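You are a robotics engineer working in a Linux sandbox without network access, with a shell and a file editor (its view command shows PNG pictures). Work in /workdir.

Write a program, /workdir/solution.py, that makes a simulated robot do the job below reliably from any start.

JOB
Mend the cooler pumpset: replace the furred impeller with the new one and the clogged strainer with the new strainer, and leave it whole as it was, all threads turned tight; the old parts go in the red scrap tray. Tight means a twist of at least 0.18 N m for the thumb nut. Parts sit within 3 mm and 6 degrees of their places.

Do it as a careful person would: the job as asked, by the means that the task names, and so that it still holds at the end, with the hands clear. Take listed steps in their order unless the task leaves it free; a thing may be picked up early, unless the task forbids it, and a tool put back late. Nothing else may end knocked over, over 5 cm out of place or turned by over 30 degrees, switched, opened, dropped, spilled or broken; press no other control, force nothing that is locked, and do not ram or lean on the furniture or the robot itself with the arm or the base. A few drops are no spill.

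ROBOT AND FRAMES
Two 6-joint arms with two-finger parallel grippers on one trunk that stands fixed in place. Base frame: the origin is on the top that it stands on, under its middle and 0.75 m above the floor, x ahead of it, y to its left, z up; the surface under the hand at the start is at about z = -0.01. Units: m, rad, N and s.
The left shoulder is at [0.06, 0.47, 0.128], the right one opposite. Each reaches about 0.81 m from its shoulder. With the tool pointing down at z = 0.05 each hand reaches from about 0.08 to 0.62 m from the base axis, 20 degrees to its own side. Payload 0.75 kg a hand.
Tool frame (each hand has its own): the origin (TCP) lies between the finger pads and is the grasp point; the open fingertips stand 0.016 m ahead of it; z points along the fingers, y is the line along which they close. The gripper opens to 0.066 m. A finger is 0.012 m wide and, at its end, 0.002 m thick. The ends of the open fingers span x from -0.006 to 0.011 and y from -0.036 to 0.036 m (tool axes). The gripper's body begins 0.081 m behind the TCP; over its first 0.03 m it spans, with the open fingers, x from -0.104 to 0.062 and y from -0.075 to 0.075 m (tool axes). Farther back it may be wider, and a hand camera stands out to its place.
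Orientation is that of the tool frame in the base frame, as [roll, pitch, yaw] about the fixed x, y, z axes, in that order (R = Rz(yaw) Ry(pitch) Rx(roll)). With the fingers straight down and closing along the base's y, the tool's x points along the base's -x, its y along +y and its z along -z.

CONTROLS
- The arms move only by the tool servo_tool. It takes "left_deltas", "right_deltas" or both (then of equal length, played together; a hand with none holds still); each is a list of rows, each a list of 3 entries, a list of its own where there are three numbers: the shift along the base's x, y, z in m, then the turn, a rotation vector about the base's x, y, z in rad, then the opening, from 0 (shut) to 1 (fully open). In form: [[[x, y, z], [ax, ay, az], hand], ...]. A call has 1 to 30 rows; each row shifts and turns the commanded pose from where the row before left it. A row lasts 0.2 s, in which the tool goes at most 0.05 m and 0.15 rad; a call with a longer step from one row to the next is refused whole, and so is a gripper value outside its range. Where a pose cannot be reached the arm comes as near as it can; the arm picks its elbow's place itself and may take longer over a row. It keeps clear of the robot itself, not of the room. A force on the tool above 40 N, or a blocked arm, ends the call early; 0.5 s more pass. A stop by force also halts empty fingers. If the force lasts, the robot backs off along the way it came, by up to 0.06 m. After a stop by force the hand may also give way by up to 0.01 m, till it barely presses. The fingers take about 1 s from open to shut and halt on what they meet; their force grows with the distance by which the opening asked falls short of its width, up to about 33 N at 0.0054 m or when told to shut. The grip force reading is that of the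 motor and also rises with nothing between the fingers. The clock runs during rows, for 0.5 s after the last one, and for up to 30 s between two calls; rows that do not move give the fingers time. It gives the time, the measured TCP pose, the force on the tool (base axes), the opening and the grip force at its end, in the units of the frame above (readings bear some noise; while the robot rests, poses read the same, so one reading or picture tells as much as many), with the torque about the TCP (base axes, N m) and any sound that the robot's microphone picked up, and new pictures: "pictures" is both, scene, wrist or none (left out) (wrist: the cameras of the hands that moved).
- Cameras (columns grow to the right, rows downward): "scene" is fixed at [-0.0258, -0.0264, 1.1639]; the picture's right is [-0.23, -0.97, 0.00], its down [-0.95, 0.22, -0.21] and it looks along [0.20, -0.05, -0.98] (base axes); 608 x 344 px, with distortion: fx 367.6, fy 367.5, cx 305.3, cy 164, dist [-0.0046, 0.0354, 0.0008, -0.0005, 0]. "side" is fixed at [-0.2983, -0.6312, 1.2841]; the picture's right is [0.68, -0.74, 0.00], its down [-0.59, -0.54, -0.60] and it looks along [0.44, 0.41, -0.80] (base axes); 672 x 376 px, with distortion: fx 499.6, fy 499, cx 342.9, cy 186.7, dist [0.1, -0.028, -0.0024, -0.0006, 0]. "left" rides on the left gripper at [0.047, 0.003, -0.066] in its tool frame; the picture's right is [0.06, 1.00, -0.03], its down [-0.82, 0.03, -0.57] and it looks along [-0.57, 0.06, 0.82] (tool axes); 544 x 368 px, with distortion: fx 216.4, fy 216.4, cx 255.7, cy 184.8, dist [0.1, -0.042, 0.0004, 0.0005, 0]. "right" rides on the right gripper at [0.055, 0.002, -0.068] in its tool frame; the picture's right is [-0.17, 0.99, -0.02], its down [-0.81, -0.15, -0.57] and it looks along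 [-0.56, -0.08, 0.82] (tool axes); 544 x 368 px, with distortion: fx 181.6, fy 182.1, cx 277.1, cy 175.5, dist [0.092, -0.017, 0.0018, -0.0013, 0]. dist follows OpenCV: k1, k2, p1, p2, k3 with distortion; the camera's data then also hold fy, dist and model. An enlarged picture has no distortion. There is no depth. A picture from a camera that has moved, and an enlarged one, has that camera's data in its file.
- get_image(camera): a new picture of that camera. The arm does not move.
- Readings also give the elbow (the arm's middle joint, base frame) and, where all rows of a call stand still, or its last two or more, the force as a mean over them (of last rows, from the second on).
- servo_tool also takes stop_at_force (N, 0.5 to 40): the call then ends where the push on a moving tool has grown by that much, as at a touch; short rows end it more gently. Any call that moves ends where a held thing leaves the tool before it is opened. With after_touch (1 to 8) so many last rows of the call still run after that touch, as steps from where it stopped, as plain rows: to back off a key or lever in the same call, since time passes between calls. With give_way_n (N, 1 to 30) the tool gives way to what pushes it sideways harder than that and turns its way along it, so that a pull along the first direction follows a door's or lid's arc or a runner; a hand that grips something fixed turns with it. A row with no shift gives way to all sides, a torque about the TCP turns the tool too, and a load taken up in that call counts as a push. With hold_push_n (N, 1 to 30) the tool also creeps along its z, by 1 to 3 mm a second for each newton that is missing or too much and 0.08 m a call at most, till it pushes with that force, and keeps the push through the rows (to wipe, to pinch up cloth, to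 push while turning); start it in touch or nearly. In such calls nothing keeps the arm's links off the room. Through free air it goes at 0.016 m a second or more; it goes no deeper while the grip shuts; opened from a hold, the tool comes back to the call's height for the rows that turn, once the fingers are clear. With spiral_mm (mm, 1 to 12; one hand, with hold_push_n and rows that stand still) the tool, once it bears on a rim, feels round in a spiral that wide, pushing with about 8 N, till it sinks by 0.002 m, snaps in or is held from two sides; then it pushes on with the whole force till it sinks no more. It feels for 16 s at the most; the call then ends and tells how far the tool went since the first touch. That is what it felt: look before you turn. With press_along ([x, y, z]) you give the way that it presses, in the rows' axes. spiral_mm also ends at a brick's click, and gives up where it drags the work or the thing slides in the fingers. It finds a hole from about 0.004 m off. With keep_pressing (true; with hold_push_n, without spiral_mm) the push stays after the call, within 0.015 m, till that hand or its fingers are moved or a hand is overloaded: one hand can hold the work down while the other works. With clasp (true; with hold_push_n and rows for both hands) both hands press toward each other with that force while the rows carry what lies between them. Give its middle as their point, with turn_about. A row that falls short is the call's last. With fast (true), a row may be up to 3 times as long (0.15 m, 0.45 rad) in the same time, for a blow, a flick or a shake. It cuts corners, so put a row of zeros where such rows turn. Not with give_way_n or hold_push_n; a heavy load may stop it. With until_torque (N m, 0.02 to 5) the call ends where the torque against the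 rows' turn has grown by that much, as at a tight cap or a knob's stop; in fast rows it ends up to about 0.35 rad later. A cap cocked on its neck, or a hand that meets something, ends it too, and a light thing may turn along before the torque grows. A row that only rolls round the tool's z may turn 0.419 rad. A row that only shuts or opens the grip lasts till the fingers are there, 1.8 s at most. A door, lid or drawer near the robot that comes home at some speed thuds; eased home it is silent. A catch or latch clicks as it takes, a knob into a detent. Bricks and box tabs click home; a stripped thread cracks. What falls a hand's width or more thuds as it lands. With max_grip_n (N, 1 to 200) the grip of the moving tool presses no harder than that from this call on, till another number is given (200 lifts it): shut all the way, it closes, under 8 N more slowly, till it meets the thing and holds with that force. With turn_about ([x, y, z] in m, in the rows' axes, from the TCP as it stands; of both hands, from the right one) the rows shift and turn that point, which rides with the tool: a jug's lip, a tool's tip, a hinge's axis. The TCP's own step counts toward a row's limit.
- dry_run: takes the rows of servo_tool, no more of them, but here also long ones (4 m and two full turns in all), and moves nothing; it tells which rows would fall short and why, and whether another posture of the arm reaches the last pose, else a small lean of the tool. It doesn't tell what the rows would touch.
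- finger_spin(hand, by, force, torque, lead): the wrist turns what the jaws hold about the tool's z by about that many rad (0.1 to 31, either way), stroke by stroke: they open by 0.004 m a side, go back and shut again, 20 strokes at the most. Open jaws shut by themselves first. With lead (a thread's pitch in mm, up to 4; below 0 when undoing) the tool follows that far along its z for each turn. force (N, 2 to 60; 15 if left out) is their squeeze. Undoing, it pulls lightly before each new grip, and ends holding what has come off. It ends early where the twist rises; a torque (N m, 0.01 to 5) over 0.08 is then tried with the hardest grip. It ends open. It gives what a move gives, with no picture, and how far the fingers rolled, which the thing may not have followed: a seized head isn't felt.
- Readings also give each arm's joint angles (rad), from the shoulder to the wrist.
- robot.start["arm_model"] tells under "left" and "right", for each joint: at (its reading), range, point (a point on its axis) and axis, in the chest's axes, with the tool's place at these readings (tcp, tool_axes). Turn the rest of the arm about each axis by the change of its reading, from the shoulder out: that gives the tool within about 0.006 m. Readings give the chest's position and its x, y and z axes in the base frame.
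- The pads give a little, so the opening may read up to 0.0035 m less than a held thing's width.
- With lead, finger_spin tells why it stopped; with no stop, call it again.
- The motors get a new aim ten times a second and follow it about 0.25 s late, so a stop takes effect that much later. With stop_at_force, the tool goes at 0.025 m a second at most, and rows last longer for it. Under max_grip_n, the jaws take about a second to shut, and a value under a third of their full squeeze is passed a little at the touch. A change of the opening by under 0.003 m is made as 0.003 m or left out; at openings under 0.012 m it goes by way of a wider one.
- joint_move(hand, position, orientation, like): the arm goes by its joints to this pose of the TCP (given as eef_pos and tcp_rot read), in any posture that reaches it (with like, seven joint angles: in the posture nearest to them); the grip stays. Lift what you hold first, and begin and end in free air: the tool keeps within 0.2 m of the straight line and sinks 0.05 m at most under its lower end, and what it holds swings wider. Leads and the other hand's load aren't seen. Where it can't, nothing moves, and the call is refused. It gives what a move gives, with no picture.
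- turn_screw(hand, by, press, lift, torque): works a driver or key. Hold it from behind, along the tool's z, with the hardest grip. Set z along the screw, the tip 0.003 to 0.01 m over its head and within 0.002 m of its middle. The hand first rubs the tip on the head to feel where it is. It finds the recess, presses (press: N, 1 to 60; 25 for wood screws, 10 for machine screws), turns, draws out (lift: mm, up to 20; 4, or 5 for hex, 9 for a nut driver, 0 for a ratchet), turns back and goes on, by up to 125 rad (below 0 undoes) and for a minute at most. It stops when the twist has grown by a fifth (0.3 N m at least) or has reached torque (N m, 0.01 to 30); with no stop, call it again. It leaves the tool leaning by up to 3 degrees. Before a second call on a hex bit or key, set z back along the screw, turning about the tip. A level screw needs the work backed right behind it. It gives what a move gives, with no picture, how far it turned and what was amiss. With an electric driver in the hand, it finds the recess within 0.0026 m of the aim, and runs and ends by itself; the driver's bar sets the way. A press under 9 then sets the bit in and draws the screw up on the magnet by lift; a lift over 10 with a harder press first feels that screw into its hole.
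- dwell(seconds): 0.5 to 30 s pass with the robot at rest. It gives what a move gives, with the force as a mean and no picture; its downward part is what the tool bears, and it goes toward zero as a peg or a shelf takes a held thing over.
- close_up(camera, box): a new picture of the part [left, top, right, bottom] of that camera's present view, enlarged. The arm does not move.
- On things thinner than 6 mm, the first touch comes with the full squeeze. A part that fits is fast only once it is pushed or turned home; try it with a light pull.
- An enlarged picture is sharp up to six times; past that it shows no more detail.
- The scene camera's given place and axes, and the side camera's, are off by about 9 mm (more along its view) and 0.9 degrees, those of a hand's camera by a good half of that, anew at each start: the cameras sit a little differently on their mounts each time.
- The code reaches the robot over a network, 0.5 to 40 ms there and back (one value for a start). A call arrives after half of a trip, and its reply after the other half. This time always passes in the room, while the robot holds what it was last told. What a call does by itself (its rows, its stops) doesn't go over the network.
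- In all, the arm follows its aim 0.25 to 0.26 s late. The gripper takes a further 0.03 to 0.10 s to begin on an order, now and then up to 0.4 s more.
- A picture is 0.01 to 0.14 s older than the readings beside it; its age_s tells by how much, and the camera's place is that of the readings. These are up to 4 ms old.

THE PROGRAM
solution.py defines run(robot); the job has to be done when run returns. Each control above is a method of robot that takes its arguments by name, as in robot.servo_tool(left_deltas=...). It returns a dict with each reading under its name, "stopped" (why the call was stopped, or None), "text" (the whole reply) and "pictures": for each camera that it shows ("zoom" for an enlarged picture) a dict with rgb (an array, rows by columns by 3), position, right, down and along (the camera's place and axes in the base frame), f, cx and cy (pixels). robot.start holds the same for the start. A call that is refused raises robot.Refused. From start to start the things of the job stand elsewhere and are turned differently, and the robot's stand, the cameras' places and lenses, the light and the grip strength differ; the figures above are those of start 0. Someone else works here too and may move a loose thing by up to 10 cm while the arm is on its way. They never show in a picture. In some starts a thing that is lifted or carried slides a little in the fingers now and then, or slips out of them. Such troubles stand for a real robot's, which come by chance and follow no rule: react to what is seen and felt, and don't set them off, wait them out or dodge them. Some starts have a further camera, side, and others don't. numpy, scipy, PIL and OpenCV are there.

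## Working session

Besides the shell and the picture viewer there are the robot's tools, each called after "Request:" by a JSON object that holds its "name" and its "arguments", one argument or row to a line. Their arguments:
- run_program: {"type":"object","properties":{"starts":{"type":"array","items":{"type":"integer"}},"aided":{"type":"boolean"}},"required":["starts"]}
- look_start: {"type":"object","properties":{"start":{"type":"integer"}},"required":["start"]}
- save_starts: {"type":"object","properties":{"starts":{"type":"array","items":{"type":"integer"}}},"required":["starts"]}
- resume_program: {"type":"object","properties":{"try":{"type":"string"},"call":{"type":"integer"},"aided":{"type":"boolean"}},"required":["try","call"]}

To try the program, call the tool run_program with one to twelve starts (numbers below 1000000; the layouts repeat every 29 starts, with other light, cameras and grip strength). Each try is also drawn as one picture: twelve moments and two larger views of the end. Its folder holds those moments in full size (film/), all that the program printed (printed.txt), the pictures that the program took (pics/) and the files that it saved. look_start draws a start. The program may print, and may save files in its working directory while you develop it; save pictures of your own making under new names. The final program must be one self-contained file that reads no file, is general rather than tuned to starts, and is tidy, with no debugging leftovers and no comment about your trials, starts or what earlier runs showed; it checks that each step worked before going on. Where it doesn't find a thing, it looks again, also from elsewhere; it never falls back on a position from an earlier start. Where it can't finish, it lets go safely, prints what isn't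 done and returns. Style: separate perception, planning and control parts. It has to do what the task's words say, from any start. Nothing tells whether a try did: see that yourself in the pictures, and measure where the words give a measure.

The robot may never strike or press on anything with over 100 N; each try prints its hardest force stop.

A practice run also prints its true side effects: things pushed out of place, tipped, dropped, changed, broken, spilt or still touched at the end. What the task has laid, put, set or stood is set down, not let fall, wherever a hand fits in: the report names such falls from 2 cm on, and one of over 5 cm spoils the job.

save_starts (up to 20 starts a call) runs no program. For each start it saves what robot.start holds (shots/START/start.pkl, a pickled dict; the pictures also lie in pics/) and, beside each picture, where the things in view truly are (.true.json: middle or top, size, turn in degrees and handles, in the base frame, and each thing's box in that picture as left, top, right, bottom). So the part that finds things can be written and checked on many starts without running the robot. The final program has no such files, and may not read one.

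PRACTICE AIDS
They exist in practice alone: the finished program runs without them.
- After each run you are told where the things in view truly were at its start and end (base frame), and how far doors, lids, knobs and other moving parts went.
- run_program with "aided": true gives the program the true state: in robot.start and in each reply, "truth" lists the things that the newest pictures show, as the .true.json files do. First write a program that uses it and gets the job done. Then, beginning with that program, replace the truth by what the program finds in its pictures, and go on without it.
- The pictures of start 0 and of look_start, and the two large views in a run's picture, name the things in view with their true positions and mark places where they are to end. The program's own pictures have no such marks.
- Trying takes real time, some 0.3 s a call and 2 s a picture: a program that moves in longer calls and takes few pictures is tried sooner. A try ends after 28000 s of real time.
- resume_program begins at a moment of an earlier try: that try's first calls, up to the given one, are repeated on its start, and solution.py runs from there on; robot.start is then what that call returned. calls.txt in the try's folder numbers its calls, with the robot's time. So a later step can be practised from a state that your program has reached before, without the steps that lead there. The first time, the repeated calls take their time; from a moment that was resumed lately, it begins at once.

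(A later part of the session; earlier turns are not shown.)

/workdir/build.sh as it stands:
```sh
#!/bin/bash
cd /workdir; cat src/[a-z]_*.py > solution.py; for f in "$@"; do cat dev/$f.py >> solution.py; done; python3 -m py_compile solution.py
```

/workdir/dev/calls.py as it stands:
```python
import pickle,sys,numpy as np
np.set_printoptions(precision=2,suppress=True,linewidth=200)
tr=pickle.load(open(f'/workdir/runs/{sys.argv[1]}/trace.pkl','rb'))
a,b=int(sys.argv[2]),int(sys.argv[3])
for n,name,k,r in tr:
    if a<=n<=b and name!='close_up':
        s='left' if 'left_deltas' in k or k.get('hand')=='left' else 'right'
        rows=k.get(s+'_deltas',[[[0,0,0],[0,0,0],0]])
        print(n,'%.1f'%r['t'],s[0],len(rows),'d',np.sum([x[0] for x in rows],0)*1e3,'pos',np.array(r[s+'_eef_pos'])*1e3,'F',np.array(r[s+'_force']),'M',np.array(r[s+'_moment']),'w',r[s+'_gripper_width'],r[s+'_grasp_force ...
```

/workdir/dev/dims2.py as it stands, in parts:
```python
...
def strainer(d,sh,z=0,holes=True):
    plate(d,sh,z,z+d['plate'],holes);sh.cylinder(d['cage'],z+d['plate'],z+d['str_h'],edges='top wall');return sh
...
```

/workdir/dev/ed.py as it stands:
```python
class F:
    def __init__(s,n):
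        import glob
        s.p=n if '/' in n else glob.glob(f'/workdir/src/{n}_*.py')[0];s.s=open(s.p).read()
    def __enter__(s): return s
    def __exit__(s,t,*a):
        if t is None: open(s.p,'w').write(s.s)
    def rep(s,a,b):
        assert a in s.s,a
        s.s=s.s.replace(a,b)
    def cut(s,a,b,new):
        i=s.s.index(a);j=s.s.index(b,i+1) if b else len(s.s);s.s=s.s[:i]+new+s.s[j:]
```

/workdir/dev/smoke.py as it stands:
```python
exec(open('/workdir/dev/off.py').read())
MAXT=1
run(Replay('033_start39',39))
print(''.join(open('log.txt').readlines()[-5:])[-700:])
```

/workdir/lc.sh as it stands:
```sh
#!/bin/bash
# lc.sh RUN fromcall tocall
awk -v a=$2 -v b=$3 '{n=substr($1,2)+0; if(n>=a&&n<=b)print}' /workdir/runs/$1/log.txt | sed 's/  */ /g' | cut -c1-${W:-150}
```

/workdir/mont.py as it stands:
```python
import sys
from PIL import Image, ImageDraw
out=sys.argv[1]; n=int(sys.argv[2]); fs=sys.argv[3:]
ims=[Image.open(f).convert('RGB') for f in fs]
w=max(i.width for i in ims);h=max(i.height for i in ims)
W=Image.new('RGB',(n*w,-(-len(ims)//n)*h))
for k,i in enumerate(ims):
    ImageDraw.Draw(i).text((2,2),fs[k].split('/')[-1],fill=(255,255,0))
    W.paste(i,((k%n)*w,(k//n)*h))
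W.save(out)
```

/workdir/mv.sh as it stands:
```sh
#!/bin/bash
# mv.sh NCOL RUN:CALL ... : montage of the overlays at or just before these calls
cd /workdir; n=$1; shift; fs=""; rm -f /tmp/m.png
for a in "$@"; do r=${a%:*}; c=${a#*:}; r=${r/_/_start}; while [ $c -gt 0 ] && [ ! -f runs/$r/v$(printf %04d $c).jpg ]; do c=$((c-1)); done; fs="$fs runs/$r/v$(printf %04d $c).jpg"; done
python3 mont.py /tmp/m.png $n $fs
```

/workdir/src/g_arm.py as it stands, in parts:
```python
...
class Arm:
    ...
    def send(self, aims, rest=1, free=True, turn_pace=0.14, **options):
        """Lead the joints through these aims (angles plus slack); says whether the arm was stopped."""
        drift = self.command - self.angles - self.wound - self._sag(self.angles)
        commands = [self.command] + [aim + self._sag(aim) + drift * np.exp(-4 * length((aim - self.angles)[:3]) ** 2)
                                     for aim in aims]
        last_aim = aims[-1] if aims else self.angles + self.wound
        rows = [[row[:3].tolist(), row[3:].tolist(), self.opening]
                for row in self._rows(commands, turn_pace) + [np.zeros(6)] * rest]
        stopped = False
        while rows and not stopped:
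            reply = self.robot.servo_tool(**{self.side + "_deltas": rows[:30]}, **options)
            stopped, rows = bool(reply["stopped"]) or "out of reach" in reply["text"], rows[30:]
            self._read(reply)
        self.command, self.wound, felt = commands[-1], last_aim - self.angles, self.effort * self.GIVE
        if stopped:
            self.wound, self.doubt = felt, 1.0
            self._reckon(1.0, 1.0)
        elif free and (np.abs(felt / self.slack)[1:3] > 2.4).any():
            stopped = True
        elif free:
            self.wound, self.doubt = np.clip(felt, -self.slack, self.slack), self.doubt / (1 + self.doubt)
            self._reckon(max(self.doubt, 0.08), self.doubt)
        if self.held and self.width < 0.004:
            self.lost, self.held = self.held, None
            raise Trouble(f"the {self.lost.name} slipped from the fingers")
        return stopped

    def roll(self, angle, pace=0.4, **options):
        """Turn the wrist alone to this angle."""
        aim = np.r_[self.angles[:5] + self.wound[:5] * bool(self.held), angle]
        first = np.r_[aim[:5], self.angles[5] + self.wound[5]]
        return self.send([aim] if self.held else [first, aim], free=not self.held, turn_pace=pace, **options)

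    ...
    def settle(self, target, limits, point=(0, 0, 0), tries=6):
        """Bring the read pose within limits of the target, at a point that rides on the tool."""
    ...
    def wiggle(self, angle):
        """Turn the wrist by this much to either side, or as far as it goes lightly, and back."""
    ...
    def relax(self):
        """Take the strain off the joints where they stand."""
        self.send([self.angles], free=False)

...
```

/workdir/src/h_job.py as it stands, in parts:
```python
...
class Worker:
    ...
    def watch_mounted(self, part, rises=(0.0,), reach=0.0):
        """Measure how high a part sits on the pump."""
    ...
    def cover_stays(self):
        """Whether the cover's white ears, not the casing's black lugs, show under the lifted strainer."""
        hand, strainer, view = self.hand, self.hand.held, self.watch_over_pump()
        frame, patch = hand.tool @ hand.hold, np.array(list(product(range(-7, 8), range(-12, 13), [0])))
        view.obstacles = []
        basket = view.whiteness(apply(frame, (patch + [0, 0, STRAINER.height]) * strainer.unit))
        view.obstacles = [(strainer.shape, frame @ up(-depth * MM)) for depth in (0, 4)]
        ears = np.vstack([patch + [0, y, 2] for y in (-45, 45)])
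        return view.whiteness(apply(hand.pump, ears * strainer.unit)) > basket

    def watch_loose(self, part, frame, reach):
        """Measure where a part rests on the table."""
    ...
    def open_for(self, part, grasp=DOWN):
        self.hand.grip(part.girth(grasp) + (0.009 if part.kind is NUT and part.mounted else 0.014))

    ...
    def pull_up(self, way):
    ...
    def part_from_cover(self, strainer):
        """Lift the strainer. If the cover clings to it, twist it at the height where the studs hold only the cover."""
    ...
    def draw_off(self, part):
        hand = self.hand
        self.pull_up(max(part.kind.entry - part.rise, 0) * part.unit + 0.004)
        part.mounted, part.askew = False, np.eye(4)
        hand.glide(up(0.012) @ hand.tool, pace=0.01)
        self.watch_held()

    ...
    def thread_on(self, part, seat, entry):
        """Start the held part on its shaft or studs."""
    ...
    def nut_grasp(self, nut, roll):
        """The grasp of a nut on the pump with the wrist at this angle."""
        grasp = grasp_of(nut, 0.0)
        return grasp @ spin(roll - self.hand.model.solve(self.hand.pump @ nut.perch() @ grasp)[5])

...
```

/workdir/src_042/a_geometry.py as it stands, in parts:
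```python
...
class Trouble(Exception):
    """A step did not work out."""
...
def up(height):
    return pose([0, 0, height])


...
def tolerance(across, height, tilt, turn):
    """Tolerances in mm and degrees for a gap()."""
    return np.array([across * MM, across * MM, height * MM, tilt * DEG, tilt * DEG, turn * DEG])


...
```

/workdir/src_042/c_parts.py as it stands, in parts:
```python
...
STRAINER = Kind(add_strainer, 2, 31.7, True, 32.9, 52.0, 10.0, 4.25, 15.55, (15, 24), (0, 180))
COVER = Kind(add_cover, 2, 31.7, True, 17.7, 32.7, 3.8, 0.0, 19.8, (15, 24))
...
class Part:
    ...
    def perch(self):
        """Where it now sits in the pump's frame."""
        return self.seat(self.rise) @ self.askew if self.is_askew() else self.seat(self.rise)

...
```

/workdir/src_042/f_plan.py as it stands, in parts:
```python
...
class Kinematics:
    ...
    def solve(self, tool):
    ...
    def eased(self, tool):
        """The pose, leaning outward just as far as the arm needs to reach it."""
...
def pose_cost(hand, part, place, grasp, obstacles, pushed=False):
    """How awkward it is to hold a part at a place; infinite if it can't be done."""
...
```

```bash
cd /workdir && for r in runs/043_*; do echo "== $r"; grep -h 'plan clog\|wiggle\|cover_stays\|whiteness\|!!' $r/log.txt | tr -s ' ' | sed 's/servo_tool//; s/whiteness/W/; s/ z [0-9.]*//' | cut -c1-150 | awk '/!!|cover_stays|plan/{print $0; next} {sub(/^\[[0-9 ]+\]/,""); printf "%s ", $0}'; done; ls runs/043_start19
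```

```text
== runs/043_start14
[224 324] plan clogged strainer right cost 13.3 slant 0 to table [ 0.11 -0.14] yaw 0
 W 70 n 375  W 106 n 130 [239 348] cover_stays True rise 11.3 true (0.129, -90.0, 0) (0.144, -90.0, 1)
[264 376] plan clogged strainer left cost 0.9 slant -12 to tray [0.2 0.26] yaw 40
== runs/043_start18
[237 356] plan clogged strainer right cost 16.0 slant 0 to table [0.16 0.05] yaw -15
 W 82 n 375  W 35 n 46 [252 379] cover_stays False rise 12.3 true (0.135, -88.0, 0) (0.139, -88.0, 0)
 wiggle rise 14.4  W 77 n 375  W 32 n 72 [258 384] cover_stays False rise 14.5 true (0.137, -88.0, 1) (0.141, -88.0, 1)
 wiggle rise 18.8  W 79 n 375  W 128 n 125 [276 403] cover_stays True rise 18.1 true (0.124, -88.0, 0) (0.145, -88.0, 1)
[300 433] plan clogged strainer left cost 0.0 slant 0 to tray [0.22 0.24] yaw 10
== runs/043_start22
[265 403] plan clogged strainer left cost 0.2 slant -6 to tray [0.41 0.29] yaw -3
 W 88 n 375  W 125 n 107 [285 426] cover_stays True rise 11.5 true (0.126, -91.0, 0) (0.141, -91.0, 0)
== runs/043_start23
[278 424] plan clogged strainer left cost 0.2 slant 6 to tray [0.38 0.24] yaw -0
 W 64 n 375  W 41 n 12 [298 453] cover_stays False rise 12.1 true (0.124, -91.0, 0) (0.139, -91.0, 0)
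 wiggle rise 17.9  W 73 n 375  W 64 n 28 [311 467] cover_stays False rise 18.5 true (0.124, -91.0, 0) (0.144, -91.0, 1)
 wiggle rise 24.3  W 72 n 375  W 80 n 46 [324 481] cover_stays True rise 24.1 true (0.124, -91.0, 0) (0.149, -92.0, 2)
== runs/043_start72
[212 318] plan clogged strainer right cost 13.0 slant 0 to table [ 0.12 -0.13] yaw 0
 W 85 n 375  W 97 n 72 [227 341] cover_stays True rise 11.6 true (0.129, -90.0, 0) (0.145, -89.0, 0)
[250 368] plan clogged strainer left cost 1.4 slant 12 to tray [0.21 0.22] yaw 10
== runs/043_start8
[298 436] plan clogged strainer left cost 0.2 slant 0 to tray [0.26 0.4 ] yaw 82
 W 73 n 375  W 40 n 26 [312 454] cover_stays False rise 12.2 true (0.128, -83.0, 0) (0.132, -83.0, 0)
 wiggle rise 16.6  W 72 n 375  W 0 n 0 [322 463] cover_stays False rise 16.0 true (0.132, -84.0, 0) (0.136, -84.0, 0)
 wiggle rise 21.4  W 73 n 375  W 132 n 121 [346 487] cover_stays True rise 21.6 true (0.117, -83.0, 0) (0.14, -84.0, 2)
== runs/043_start95
[284 427] plan clogged strainer left cost 0.2 slant 0 to tray [0.26 0.39] yaw -96
 W 64 n 375  W 36 n 12 [300 446] cover_stays False rise 12.1 true (0.128, -83.0, 0) (0.132, -83.0, 0)
 wiggle rise 15.1  W 66 n 375  W 38 n 27 [313 459] cover_stays False rise 14.2 true (0.123, -84.0, 6) (0.133, -84.0, 1)
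 wiggle rise 17.5  W 71 n 375  W 113 n 54 [328 474] cover_stays True rise 17.9 true (0.117, -83.0, 0) (0.137, -84.0, 1)ls: cannot access 'runs/043_start19': No such file or directory
```

```bash
cd /workdir && python3 dev/calls.py 043_start8 308 346 | cut -c1-120; python3 dev/calls.py 043_start23 296 311 | cut -c1-120; ./mv.sh 3 043_23:298 043_23:311 043_23:324 043_8:312 043_8:322 043_72:227
```

```text
308 450.9 l 2 d [-0.05  0.08  2.6 ] pos [315.9  55.7 155.4] F [-6.   9.1 -7.7] M [-0.28 -0.22  0.03] w 0.0476 33.2 q 
309 451.8 l 2 d [-0.04  0.08  2.6 ] pos [315.5  55.9 156.6] F [-5.3  9.1 -8.7] M [-0.28 -0.27  0.03] w 0.0476 32.5 q 
310 452.7 l 2 d [-0.04  0.07  2.58] pos [315.4  56.2 158.6] F [-4.   8.1 -8.6] M [-0.35 -0.16  0.04] w 0.0476 32.8 q 
311 453.6 l 2 d [-0.04  0.07  2.57] pos [316.2  56.1 161. ] F [-4.5  3.8 -7.3] M [-0.31 -0.22  0.04] w 0.0476 32.1 q 
313 454.7 l 2 d [ 0.14  0.43 -2.65] pos [316.2  56.1 161.1] F [-3.2  2.6 -5.5] M [-0.26 -0.21  0.04] w 0.0476 32.6 q 
314 455.6 l 2 d [-0.01  0.01  0.43] pos [316.2  56.1 161.1] F [-3.8  3.4 -5.1] M [-0.23 -0.2   0.03] w 0.0476 33.2 q 
315 456.5 l 2 d [-0.01  0.01  0.43] pos [316.2  56.1 161. ] F [ 1.  -4.  -2.7] M [-0.11 -0.15  0.06] w 0.0476 32.5 q 
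316 457.5 l 2 d [-0.01  0.01  0.43] pos [316.2  56.1 161.1] F [-1.6  0.4 -5.3] M [-0.31 -0.27  0.04] w 0.0476 32.3 q 
317 458.4 l 2 d [-0.01  0.01  0.43] pos [315.7  56.1 161.9] F [-6.2  6.9 -8.1] M [-0.33 -0.25  0.02] w 0.0476 33.3 q 
318 459.5 l 3 d [ 0.   -0.   -0.01] pos [315.3  56.1 164.2] F [-6.3  7.3 -8. ] M [-0.26 -0.14  0.35] w 0.0476 32.8 q 
319 460.7 l 3 d [ 0. -0. -0.] pos [315.1  55.9 165.3] F [ 1.8 -4.7 -0.6] M [ 0.27  0.07 -0.22] w 0.0476 32.4 q 
320 461.8 l 3 d [ 0.   -0.   -0.01] pos [315.   55.8 165.4] F [ 4.2 -7.4  1.8] M [ 0.35  0.09 -0.38] w 0.0476 31.9 q 
321 462.7 l 2 d [ 0. -0. -0.] pos [315.2  55.6 165.2] F [  7.5 -15.9   6.2] M [0.39 0.15 0.14] w 0.0476 32.7 q 
323 463.8 l 2 d [-1.03 -0.45  1.91] pos [315.2  55.6 165.2] F [ 3.4 -7.9  1. ] M [-0.12 -0.1   0.12] w 0.0476 31.8 q 
324 464.7 l 2 d [-0.01  0.01  0.43] pos [315.1  55.8 165.2] F [-2.6  1.9 -6.8] M [-0.33 -0.14  0.12] w 0.0476 32.3 q 
325 465.6 l 2 d [-0.01  0.01  0.43] pos [315.1  55.8 165.2] F [-2.1  1.3 -5.7] M [-0.33 -0.19  0.11] w 0.0476 32.1 q 
326 466.6 l 2 d [-0.01  0.01  0.43] pos [315.1  55.9 165.2] F [ 0.9 -0.1 -4.4] M [-0.35 -0.08  0.09] w 0.0476 32.1 q 
327 467.5 l 2 d [-0.01  0.01  0.43] pos [315.1  55.9 165.2] F [ 0.7 -1.1 -4.9] M [-0.41 -0.13  0.07] w 0.0476 32.2 q 
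328 468.4 l 2 d [-0.01  0.01  0.43] pos [315.1  55.9 165.2] F [ 0.7 -0.8 -5.1] M [-0.4  -0.13  0.12] w 0.0476 32.2 q 
329 469.4 l 2 d [-0.01  0.01  0.43] pos [315.1  55.9 165.2] F [ 1.7 -5.  -4.1] M [-0.29 -0.16  0.13] w 0.0476 31.7 q 
330 470.3 l 2 d [-0.01  0.01  0.43] pos [315.   55.9 165.6] F [-4.8  6.1 -9.7] M [-0.42 -0.27  0.13] w 0.0476 31.3 q 
331 471.2 l 2 d [-0.01  0.01  0.43] pos [315.   55.9 165.8] F [-2.6  2.2 -7.1] M [-0.37 -0.29  0.13] w 0.0476 31.7 q 
332 472.1 l 2 d [-0.01  0.01  0.43] pos [315.   55.9 165.8] F [-1.4  2.6 -7.5] M [-0.39 -0.2   0.07] w 0.0476 32.0 q 
333 473.1 l 2 d [-0.01  0.01  0.43] pos [315.   56.  165.8] F [-3.1  2.1 -7.6] M [-0.36 -0.25  0.07] w 0.0476 32.1 q 
334 474.0 l 2 d [-0.01  0.01  0.43] pos [315.   56.  165.8] F [ 1.3 -4.8 -4. ] M [-0.31 -0.16  0.13] w 0.0476 32.0 q 
335 475.2 l 3 d [-0. -0. -0.] pos [314.3  57.4 168.8] F [-3.2  1.7 -3.1] M [0.04 0.14 0.11] w 0.0472 32.0 q 
336 476.4 l 3 d [-0.   -0.    0.01] pos [314.1  57.2 168.8] F [-0.4 -1.3 -0.9] M [0.26 0.33 0.18] w 0.0472 31.9 q 
337 477.5 l 3 d [-0.   -0.    0.01] pos [315.2  57.2 170.6] F [-7.1 10.4 -7.8] M [-0.18 -0.04  0.03] w 0.0476 32.1 q 
338 478.6 l 3 d [-0.    0.    0.01] pos [315.5  57.3 170.6] F [-1.5  2.2 -3.6] M [0.1  0.03 0.06] w 0.0476 32.3 q 
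339 479.8 l 3 d [-0. -0. -0.] pos [315.5  57.3 170.7] F [-6.9  8.  -5.4] M [-0.05 -0.02  0.02] w 0.0476 31.5 q 
340 480.9 l 3 d [ 0.   -0.   -0.01] pos [316.   57.7 170.5] F [ 0.3  0.3 -3.4] M [ 0.15  0.14 -0.02] w 0.0476 32.2 q 
341 482.0 l 3 d [-0. -0. -0.] pos [316.   57.7 170.5] F [-4.8  6.4 -6.6] M [-0.08 -0.13 -0.01] w 0.0476 31.8 q 
342 483.1 l 3 d [ 0. -0. -0.] pos [316.   57.7 170.5] F [-5.3  8.4 -6.5] M [-0.16 -0.16 -0.04] w 0.0476 31.9 q 
343 484.3 l 3 d [-0. -0.  0.] pos [316.   57.7 170.5] F [-2.2  6.7 -5.8] M [-0.05 -0.12 -0.05] w 0.0476 32.2 q 
344 485.4 l 3 d [-0. -0.  0.] pos [316.5  57.8 170.7] F [-1.9  3.  -3.3] M [0.04 0.01 0.01] w 0.0472 32.1 q 
345 486.7 l 4 d [-0.    0.    0.01] pos [315.7  57.  170.5] F [-2.4  4.2 -4.2] M [-0.23 -0.23  0.01] w 0.0472 32.1 q 
296 452.0 l 2 d [ 0.02 -1.    5.63] pos [349.2  21.  165.8] F [-5.2 11.1 -3.5] M [-0.15 -0.07  0.06] w 0.0493 32.6 q 
297 452.9 l 2 d [-0.02  0.06  2.47] pos [349.3  21.1 169.9] F [-9.9 17.4 -8.6] M [-0.22 -0.11  0.04] w 0.0493 33.3 q 
299 454.0 l 2 d [ 0.07 -0.8   5.43] pos [349.7  19.4 178.2] F [-10.8  19.   -7.7] M [-0.29 -0.16 -0.04] w 0.0493 33.2 q 
300 455.2 l 3 d [-0.    0.01  0.07] pos [349.5  19.1 178.3] F [-6.1 10.7 -2.2] M [ 0.13  0.08 -0.02] w 0.0493 32.4 q 
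301 456.3 l 3 d [-0.    0.01  0.07] pos [349.4  19.1 178.3] F [-7.2 14.5 -5.4] M [-0.23 -0.18  0.  ] w 0.0493 33.0 q 
302 457.4 l 3 d [-0.    0.01  0.08] pos [350.2  18.5 178.2] F [ 4.5 -7.2  6.4] M [0.23 0.28 0.05] w 0.0493 32.6 q 
303 458.6 l 3 d [-0.    0.01  0.06] pos [349.8  18.3 178.1] F [-2.8  2.6 -0.2] M [-0.17 -0.11 -0.01] w 0.0493 32.5 q 
304 459.7 l 3 d [-0.    0.01  0.07] pos [350.4  18.6 178. ] F [-0.4  1.3  0.9] M [ 0.04  0.11 -0.01] w 0.0493 33.1 q 
305 460.9 l 3 d [-0.    0.01  0.06] pos [349.7  18.7 177.9] F [ 4.  -7.7  5.1] M [0.21 0.26 0.03] w 0.0493 33.6 q 
306 462.0 l 3 d [-0.    0.01  0.07] pos [349.8  18.7 177.9] F [-2.3  5.7 -1. ] M [-0.23 -0.04 -0.05] w 0.0493 33.2 q 
307 463.1 l 3 d [-0.    0.01  0.06] pos [349.1  19.5 175.7] F [-6.6 10.5 -5.1] M [-0.24 -0.17 -0.06] w 0.0493 33.1 q 
308 464.3 l 3 d [-0.    0.01  0.06] pos [348.9  19.2 175.6] F [ 2.9 -6.6  3.3] M [0.32 0.08 0.01] w 0.0493 32.6 q 
309 465.4 l 3 d [-0.    0.01  0.07] pos [348.7  19.1 175.6] F [-6.4  8.7 -4. ] M [-0.16 -0.16 -0.07] w 0.0493 32.7 q 
310 466.8 l 4 d [-0.    0.01  0.06] pos [349.2  19.  175.6] F [ 1.3 -2.   1.8] M [-0.06  0.09  0.01] w 0.0493 32.8 q 
```

View /tmp/m.png

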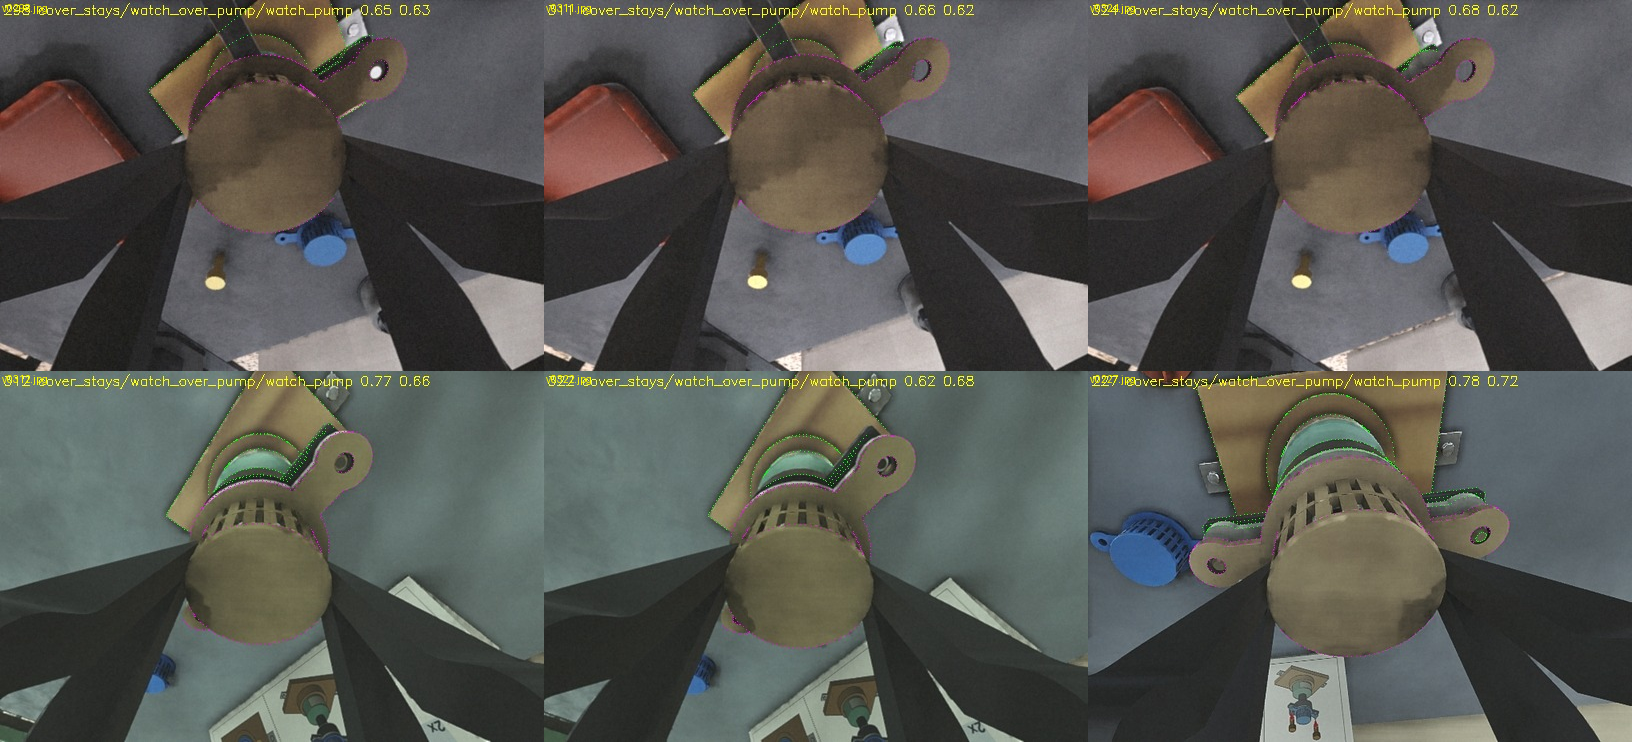

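```bash
cd /workdir && PYTHONPATH=dev python3 - <<'E'
from ed import F
with F('g') as f:
    f.cut('    def wiggle(self','    def relax(self','''    def wiggle(self, lift, angle):
        """Rise a little, then turn the wrist by an angle to either side, or as far as it goes lightly, and back."""
        here, higher = (self.model.solve(self.model.eased(up(height) @ self.tool)) for height in (0, 0.01))
        self.send([self.angles + self.wound + (higher - here) * lift / 0.01], free=False)
        start = self.angles[5]
        for sign in (1, -1):
            for share in (0.15, 0.3, 0.5, 0.75, 1):
                if self.roll(start + sign * share * angle, rest=2) or abs(self.effort[5]) > 0.3:
                    break
        self.roll(start, pace=0.1)

''')
with F('h') as f:
    f.rep("ears * strainer.unit)) > basket","ears * strainer.unit)) > 0.8 * basket")
    f.rep('''            self.part_from_cover(part)
        self.draw_off(part)''','''            self.part_from_cover(part)
        else:
            self.draw_off(part)''')
    f.cut('        self.pull_up(max(12 - strainer','        raise Trouble(f"the {strainer.name} does not part','''        self.pull_up(max(11 - strainer.rise, 0.1) * strainer.unit)
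        for _ in range(40):
            if self.cover_stays() or strainer.rise > COVER.entry:
                self.draw_off(strainer)
                if self.cover_stays():
                    return
                self.thread_on(strainer, seat, COVER.entry)
                hand.relax()
            hand.wiggle(0.0012, 0.25)
''')
with F('f') as f:
    f.rep('''        cost = pose_cost(hand, part, source, grasp, obstacles)
''','''        cost = pose_cost(hand, part, source, grasp, obstacles)
        cost += 4 * grasp[0, 1] ** 2 * (source.where == "pump" and part.kind is STRAINER)   # keeps both ears in view
''')
E
W=200 ./lc.sh 042_start19 722 750; python3 dev/calls.py 042_start19 728 737; W=200 ./lc.sh 042_start23 1140 1175;  python3 dev/calls.py 042_start23 1150 1160 q; ./mv.sh 2 042_19:734 042_23:1157
```

```text
[724 949] watch_mounted 0.80 0.77 rise 0.37 [ 0.4 0.78 0. -0.1 0.08 0.02] tool [ 1.01 0.97 59.48] [-0.32 0.11] w 0.0488
[724 949] ===== 8 fit the new strainer
[728 954] spot_part new strainer True 0.76 [ 353.67 -222.58 -5.22 0.81]
[728 954] plan new strainer right cost 2.4 slant -6 to pump [ 0.31 -0.05] yaw -14
[731 962] watch_loose 0.78 [-0.33 -5.39 1.15 0.28 0.08 2.87] map [ 346.81 -221.89 -4.37]
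[734 964] watch_loose 0.70 [-4.82 2.95 -1.28 0.27 0.58 0.64] map [ 345.55 -221.02 -4.87]
[735 966] !! servo_tool ['stopped in row 3 (right hand): the force on the tool passed its limit at 46 N (the readings are from after the stop); the commanded pose is now the measured one']
[735 966] !! TROUBLE the right arm was stopped on its way ['move', 'carry_out', 'pick_up', 'settle', 'glide']
[744 976] spot_part new strainer True 0.74 [ 359.17 -213.15 -5.09 0.89]
[744 976] plan new strainer right cost 3.1 slant 6 to pump [ 0.31 -0.05] yaw 31
[748 988] watch_loose 0.85 [-1.48 -5.3 -0.41 0.57 0.74 2.98] map [ 351.78 -212.2 -5.38]
[750 989] watch_loose 0.78 [-4.2 2.77 -1.31 0.52 -0.02 0.59] map [ 350.62 -211.66 -6.23]
729 957.0 r 3 d [0. 0. 0.] pos [ 290.1 -521.1  278. ] F [-6.7  1.4 -7.1] M [-0.05 -0.11  0.04] w 0.0656 0.0 q 
730 961.8 r 20 d [  63.73  302.9  -189.73] pos [ 355.6 -217.8   90.5] F [0.7 1.  4.3] M [-0.16  0.29  0.01] w 0.0656 0.1 q 
732 963.2 r 4 d [  0.08  -7.26 -40.94] pos [ 354.2 -223.7   50.4] F [0.  2.2 5.6] M [-0.29  0.17 -0.02] w 0.0656 0.2 q 
733 964.1 r 2 d [ 1.81 -0.8   0.1 ] pos [ 355.6 -225.6   49.4] F [-1.8 -0.5  3.6] M [-0.27  0.14 -0.03] w 0.0656 0.0 q 
735 965.5 r 3 d [ -6.34   4.05 -27.2 ] pos [ 360.4 -215.4   46.9] F [1.3 0.2 1.4] M [ 0.19  0.13 -0.09] w 0.0656 0.1 q 
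736 966.4 l 2 d [-3.29 -1.19  1.19] pos [289.3 521.4 277.6] F [9.1 2.6 5.7] M [ 0.   -0.33 -0.07] w 0.0312 0.0 q 
737 967.5 l 3 d [0. 0. 0.] pos [289.3 521.4 277.6] F [9.7 3.6 5.2] M [ 0.01 -0.26 -0.04] w 0.0312 0.0 q 
[1144 1478] roll -2.695 cmd -2.699 twist -0.02 False
[1145 1478] watch_mounted 0.65 0.75 rise 3.20 [ 0.28 -0.32 0. 0.41 0.22 0.02] tool [ 2.03 -0.35 69.39] [0.5 1.38] w 0.0468
[1150 1484] close_on 22.9 of 24.2 hold [-1.55 -2.4 47.41] [ 0.15 -0.06]
[1151 1488] roll 2.692 cmd 2.693 twist 0.05 False
[1156 1496] roll -2.693 cmd -2.703 twist -0.02 False
[1157 1496] watch_mounted 0.67 0.77 rise 2.77 [ 0.5 -0.43 0. 0.54 0.12 0.02] tool [-2.65 5.52 67.69] [1.06 2.65] w 0.0468
[1159 1499] !! TROUBLE the right arm was stopped on its way ['fasten_nut', 'screw_down', 'grip_nut', 'settle', 'glide']
[1170 1530] watch_mounted 0.72 0.80 rise 1.80 [0.12 0.13 0. 0.33 0.02 0. ] tool [-5.27 2.49 93.78] [ 0.47 -0.05] w 0.0329
[1172 1532] watch_mounted 0.67 0.78 rise 2.38 [ 0.5 -0.34 -0. 0.39 0.26 0.03] tool [-3.2 1.97 70.07] [0.2 0.15] w 0.0329
1150 1484.3 r 3 d [0. 0. 0.] pos [346.9 -28.2 182.6] F [-1.9 -6.9  0.4] M [-0.14  0.05  0.  ] w 0.0229 32.9 q [0.965, 0.644, 0.759, 0.079, 1.723, -2.707]
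1151 1488.0 r 16 d [-0.   -0.    0.02] pos [346.  -27.8 181.7] F [-13.  -23.1 -10.9] M [ 0.4  -0.16  0.02] w 0.0229 32.9 q [0.967, 0.628, 0.791, 0.079, 1.695, 2.691]
1152 1489.0 r 2 d [ 1.65 -0.88  1.31] pos [346.  -27.8 181.7] F [13.2 14.8 12. ] M [-0.48  0.43  0.01] w 0.0229 33.2 q [0.967, 0.62, 0.805, 0.079, 1.682, 2.691]
1153 1490.3 r 3 d [0. 0. 0.] pos [344.2 -25.  181.9] F [ 8.4 12.9  5.8] M [-0.18  0.25  0.04] w 0.0329 0.0 q [0.974, 0.62, 0.806, 0.077, 1.674, 2.691]
1154 1491.5 r 3 d [0.02 3.65 4.31] pos [343.3 -23.6 195.4] F [-10.1 -15.8  -7.5] M [ 0.31 -0.15 -0.01] w 0.0329 0.0 q [0.976, 0.618, 0.764, 0.077, 1.702, 2.698]
1155 1492.8 r 3 d [0. 0. 0.] pos [343.4 -23.4 195.4] F [3.5 3.2 4.7] M [-0.26  0.14  0.05] w 0.0468 0.0 q [0.976, 0.618, 0.763, 0.077, 1.702, 2.698]
1156 1496.5 r 16 d [ 0.02 -0.75  7.79] pos [343.2 -23.3 202.3] F [-3.7 -6.  -1.5] M [ 0.    0.13 -0.01] w 0.0468 0.2 q [0.972, 0.625, 0.73, 0.089, 1.728, -2.695]
1158 1498.0 r 3 d [0. 0. 0.] pos [343.7 -22.7 199.5] F [6.9 8.7 6.5] M [-0.23  0.25  0.03] w 0.0329 0.0 q [0.974, 0.627, 0.737, 0.086, 1.719, -2.698]
1159 1499.2 r 3 d [  1.5   -4.92 -28.99] pos [343.3 -24.5 196.3] F [10.4 19.5 25.2] M [-0.53 -0.07  0.07] w 0.0322 0.0 q [0.977, 0.62, 0.757, 0.073, 1.71, -2.712]
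1160 1500.1 l 2 d [-2.01 -1.16  0.93] pos [291.3 521.5 278.9] F [2.3 1.6 1.8] M [-0.14  0.3  -0.06] w 0.0654 0.0 q [-0.229, -0.379, 1.782, 0.012, 1.754, -0.227]
```

View /tmp/m.png

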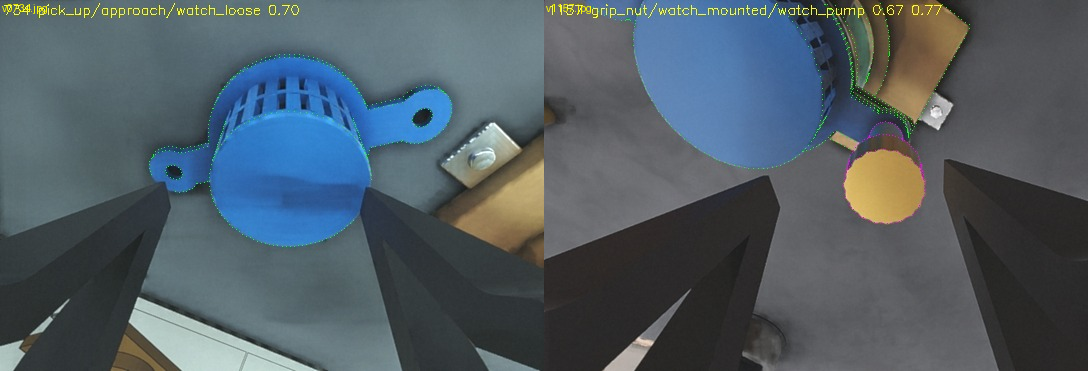

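```bash
cd /workdir && PYTHONPATH=dev python3 - <<'E'
from ed import F
with F('h') as f:
    f.rep('''    def stand_back(self):''','''    def hover(self, height, target):
        self.hand.settle(up(height) @ target, tolerance(1.6, 4, 1.8, 2.5), tries=3)

    def stand_back(self):''')
    f.rep('''        hand.settle(up(0.026) @ seen @ grasp, tolerance(1.5, 3, 1.5, 2), tries=3)
        return self.watch_loose(part, seen, 0.008)
''','''        self.hover(0.026, seen @ grasp)
        seen = self.watch_loose(part, seen, 0.008)
        self.hover(0.026, seen @ grasp)
        return seen
''')
    f.rep('''        hand.settle(up(0.025) @ hand.pump @ part.perch() @ grasp, tolerance(1.5, 3, 1.5, 2), tries=3)
        frame = self.watch_mounted(part)
        hand.settle(up(0.023) @ frame @ grasp, tolerance(1.8, 6, 2, 3), tries=3)
''','''        self.hover(0.025, hand.pump @ part.perch() @ grasp)
        frame = self.watch_mounted(part)
        self.hover(0.024, frame @ grasp)
''')
    f.rep('''            self.watch_mounted(nut, (-2.0, 0.0))
            self.open_for(nut)
''','''            self.watch_mounted(nut, (-2.0, 0.0))
            self.hover(0.013, hand.pump @ nut.perch() @ grasp)
            self.open_for(nut)
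''')
    f.rep("hand.settle(frame @ self.nut_grasp(nut, roll), tol","hand.settle(frame @ grasp, tol")
E
python3 dev/calls.py 042_start8 452 460 | cut -c1-130; python3 dev/calls.py 042_start8 527 535 | cut -c1-130; python3 dev/calls.py 042_start8 838 845 | cut -c1-130; W=140 ./lc.sh 042_start8 825 850
```

```text
452 614.7 l 3 d [-0.1   0.67  2.11] pos [314.3  54.6 138.3] F [ 10.9 -17.7 -17.6] M [ 0.29  0.04 -0.01] w 0.014 33.2 q 
453 615.9 l 3 d [ 0.69 -0.71 -5.83] pos [314.3  54.6 138.3] F [ 14.4 -23.2 -10.9] M [0.54 0.17 0.06] w 0.014 33.2 q 
454 617.0 l 3 d [ 0.96 -1.19 -8.18] pos [314.4  54.7 138.4] F [  3.6  -5.4 -14.6] M [0.34 0.05 0.01] w 0.014 33.3 q 
455 618.1 l 3 d [ 0.47 -0.64  2.62] pos [314.4  54.6 138.6] F [ -3.4   4.9 -23.8] M [-0.26 -0.07  0.05] w 0.014 33.0 q 
456 619.2 l 3 d [-0.63  0.55  6.56] pos [314.7  54.5 140.9] F [ -3.5   4.7 -24.3] M [-0.23 -0.06  0.01] w 0.014 33.2 q 
457 620.4 l 3 d [-1.65  1.38  6.2 ] pos [314.7  54.6 141.4] F [  7.4 -10.7 -18.8] M [-0.17 -0.03 -0.05] w 0.014 33.0 q 
458 621.8 l 3 d [-0.64  0.07 -2.32] pos [314.5  54.5 141.6] F [-1.9  0.8 -2.5] M [-0.2  -0.15  0.02] w 0.014 32.5 q 
459 622.7 l 2 d [-0.9  -1.06 -0.27] pos [314.5  54.5 141.6] F [ 1.2 -1.2 -0.6] M [ 0.16  0.05 -0.02] w 0.014 33.0 q 
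460 623.8 l 3 d [ 0.15 -0.25  5.47] pos [314.5  54.5 141.6] F [-0.4  2.  -3.8] M [0.28 0.11 0.  ] w 0.014 33.2 q 
527 713.5 r 2 d [ 0.9   3.66 30.91] pos [302.3  57.9 137.7] F [ 2.5  3.6 -2.7] M [-0.11  0.16  0.02] w 0.0148 33.0 q 
528 714.4 r 2 d [ 0.04  0.08 -2.6 ] pos [302.2  57.9 137.6] F [ 8.6 22.6 11.6] M [-0.4   0.25  0.02] w 0.0148 32.9 q 
530 715.7 r 3 d [ -1.17  -4.19 -23.86] pos [302.1  58.  137.2] F [0.7 2.2 6.3] M [ 0.43 -0.11  0.13] w 0.0148 32.7 q 
531 716.8 r 3 d [-0.59 -1.95 -9.02] pos [302.   58.2 134.2] F [12.3 28.8 20. ] M [-0.14 -0.01 -0.04] w 0.0148 32.5 q 
532 717.9 r 3 d [ -0.42  -1.04 -23.35] pos [302.1  58.  131.3] F [-2.1 -4.5 18. ] M [ 0.28 -0.19  0.03] w 0.0148 33.1 q 
533 719.0 r 3 d [-0.15 -0.34 -1.4 ] pos [302.2  57.9 130.8] F [ -3.9 -10.4  -3.4] M [ 0.03 -0.21  0.01] w 0.0148 33.6 q 
534 719.9 r 2 d [ 1.05 -0.62  4.3 ] pos [302.2  57.8 130.9] F [ -4.6 -10.6  -6. ] M [ 0.18  0.   -0.01] w 0.0148 33.4 q 
838 1063.6 l 3 d [ 0.   -0.   -0.03] pos [322.9   8.4 172.5] F [ 2.4 -2.7  0.8] M [0.56 0.22 0.1 ] w 0.0228 33.2 q 
839 1064.7 l 3 d [ 0.   -0.   -0.03] pos [322.9   7.9 172.1] F [ 12.9 -22.1   4.6] M [0.55 0.17 0.07] w 0.0228 33.7 q 
840 1065.8 l 3 d [ 0.   -0.   -0.01] pos [322.7   7.  172.3] F [-0.7  0.7 -2.7] M [0.19 0.27 0.07] w 0.0228 32.9 q 
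841 1067.0 l 3 d [ 0.   -0.   -0.03] pos [322.7   6.6 172.2] F [-5.8  7.7 -9.7] M [-0.16 -0.28  0.1 ] w 0.0228 33.2 q 
842 1068.1 l 3 d [ 0.   -0.   -0.04] pos [322.2   6.3 172.1] F [  6.3 -12.9   0.2] M [0.27 0.27 0.04] w 0.0228 33.6 q 
843 1069.3 l 3 d [ 0.   -0.   -0.02] pos [321.2   5.9 172.4] F [-1.8  4.6 -0.5] M [ 0.21  0.15 -0.06] w 0.0228 33.0 q 
844 1070.2 l 2 d [0.08 1.17 5.43] pos [321.1   6.  172.3] F [ 13.9 -25.9  12.1] M [ 0.34  0.2  -0.04] w 0.0228 33.2 q 
845 1071.6 l 3 d [0. 0. 0.] pos [321.1   6.3 170.5] F [-4.3  7.5 -6.4] M [-0.28 -0.18  0.02] w 0.0328 0.1 q 
[826 1051] roll -2.695 cmd -2.702 twist -0.03 False
[827 1051] watch_mounted 0.59 0.65 rise 2.73 [-0.73 -1.6 -0. 0.48 -0.32 -0.01] tool [-1.28 0.34 64.52] [ 0.24 -0.04] w 0.0468
[833 1058] close_on 22.8 of 23.5 hold [ 0.21 -1.57 44.23] [0.2 0.61]
[834 1059] roll -2.425 cmd -2.424 twist 0.02 False
[835 1060] roll -2.129 cmd -2.124 twist 0.06 False
[836 1061] roll -1.824 cmd -1.824 twist 0.05 False
[837 1062] roll -1.530 cmd -1.524 twist 0.11 False
[838 1064] roll -1.225 cmd -1.224 twist 0.10 False
[839 1065] roll -0.927 cmd -0.924 twist 0.07 False
[840 1066] roll -0.630 cmd -0.624 twist 0.07 False
[841 1067] roll -0.324 cmd -0.324 twist 0.10 False
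[842 1068] roll -0.024 cmd -0.024 twist 0.04 False
[843 1069] !! servo_tool ['stopped in row 3 (left hand): the force on the tool passed its limit at 40 N (the readings are from after the sto
[843 1069] roll 0.275 cmd 0.271 twist -0.06 True
[848 1077] roll -2.688 cmd -2.694 twist 0.00 False
[849 1077] watch_mounted 0.60 0.65 rise 2.37 [-0.67 -1.49 0. 0.33 -0.26 -0.01] tool [ 1.06 0.02 66.68] [-0.1 -1.66] w 0.0468
```

```bash
cd /workdir && grep -n "hover\|wiggle" src/*.py && ./build.sh debug trace && sed -i 's/^STOP=99/STOP=4/' solution.py && python3 -W ignore dev/smoke.py | tail -5; awk 'length>120{print FILENAME": "FNR}' src/*.py
```

```text
src/g_arm.py:169:    def wiggle(self, lift, angle):
src/h_job.py:25:    def hover(self, height, target):
src/h_job.py:199:        self.hover(0.026, seen @ grasp)
src/h_job.py:201:        self.hover(0.026, seen @ grasp)
src/h_job.py:226:        self.hover(0.025, hand.pump @ part.perch() @ grasp)
src/h_job.py:228:        self.hover(0.024, frame @ grasp)
src/h_job.py:263:            hand.wiggle(0.0012, 0.25)
src/h_job.py:371:            self.hover(0.013, hand.pump @ nut.perch() @ grasp)
  File "<string>", line 18, in pic
ValueError: 53 is not in list

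[52 109] cpu 41.287748749
```

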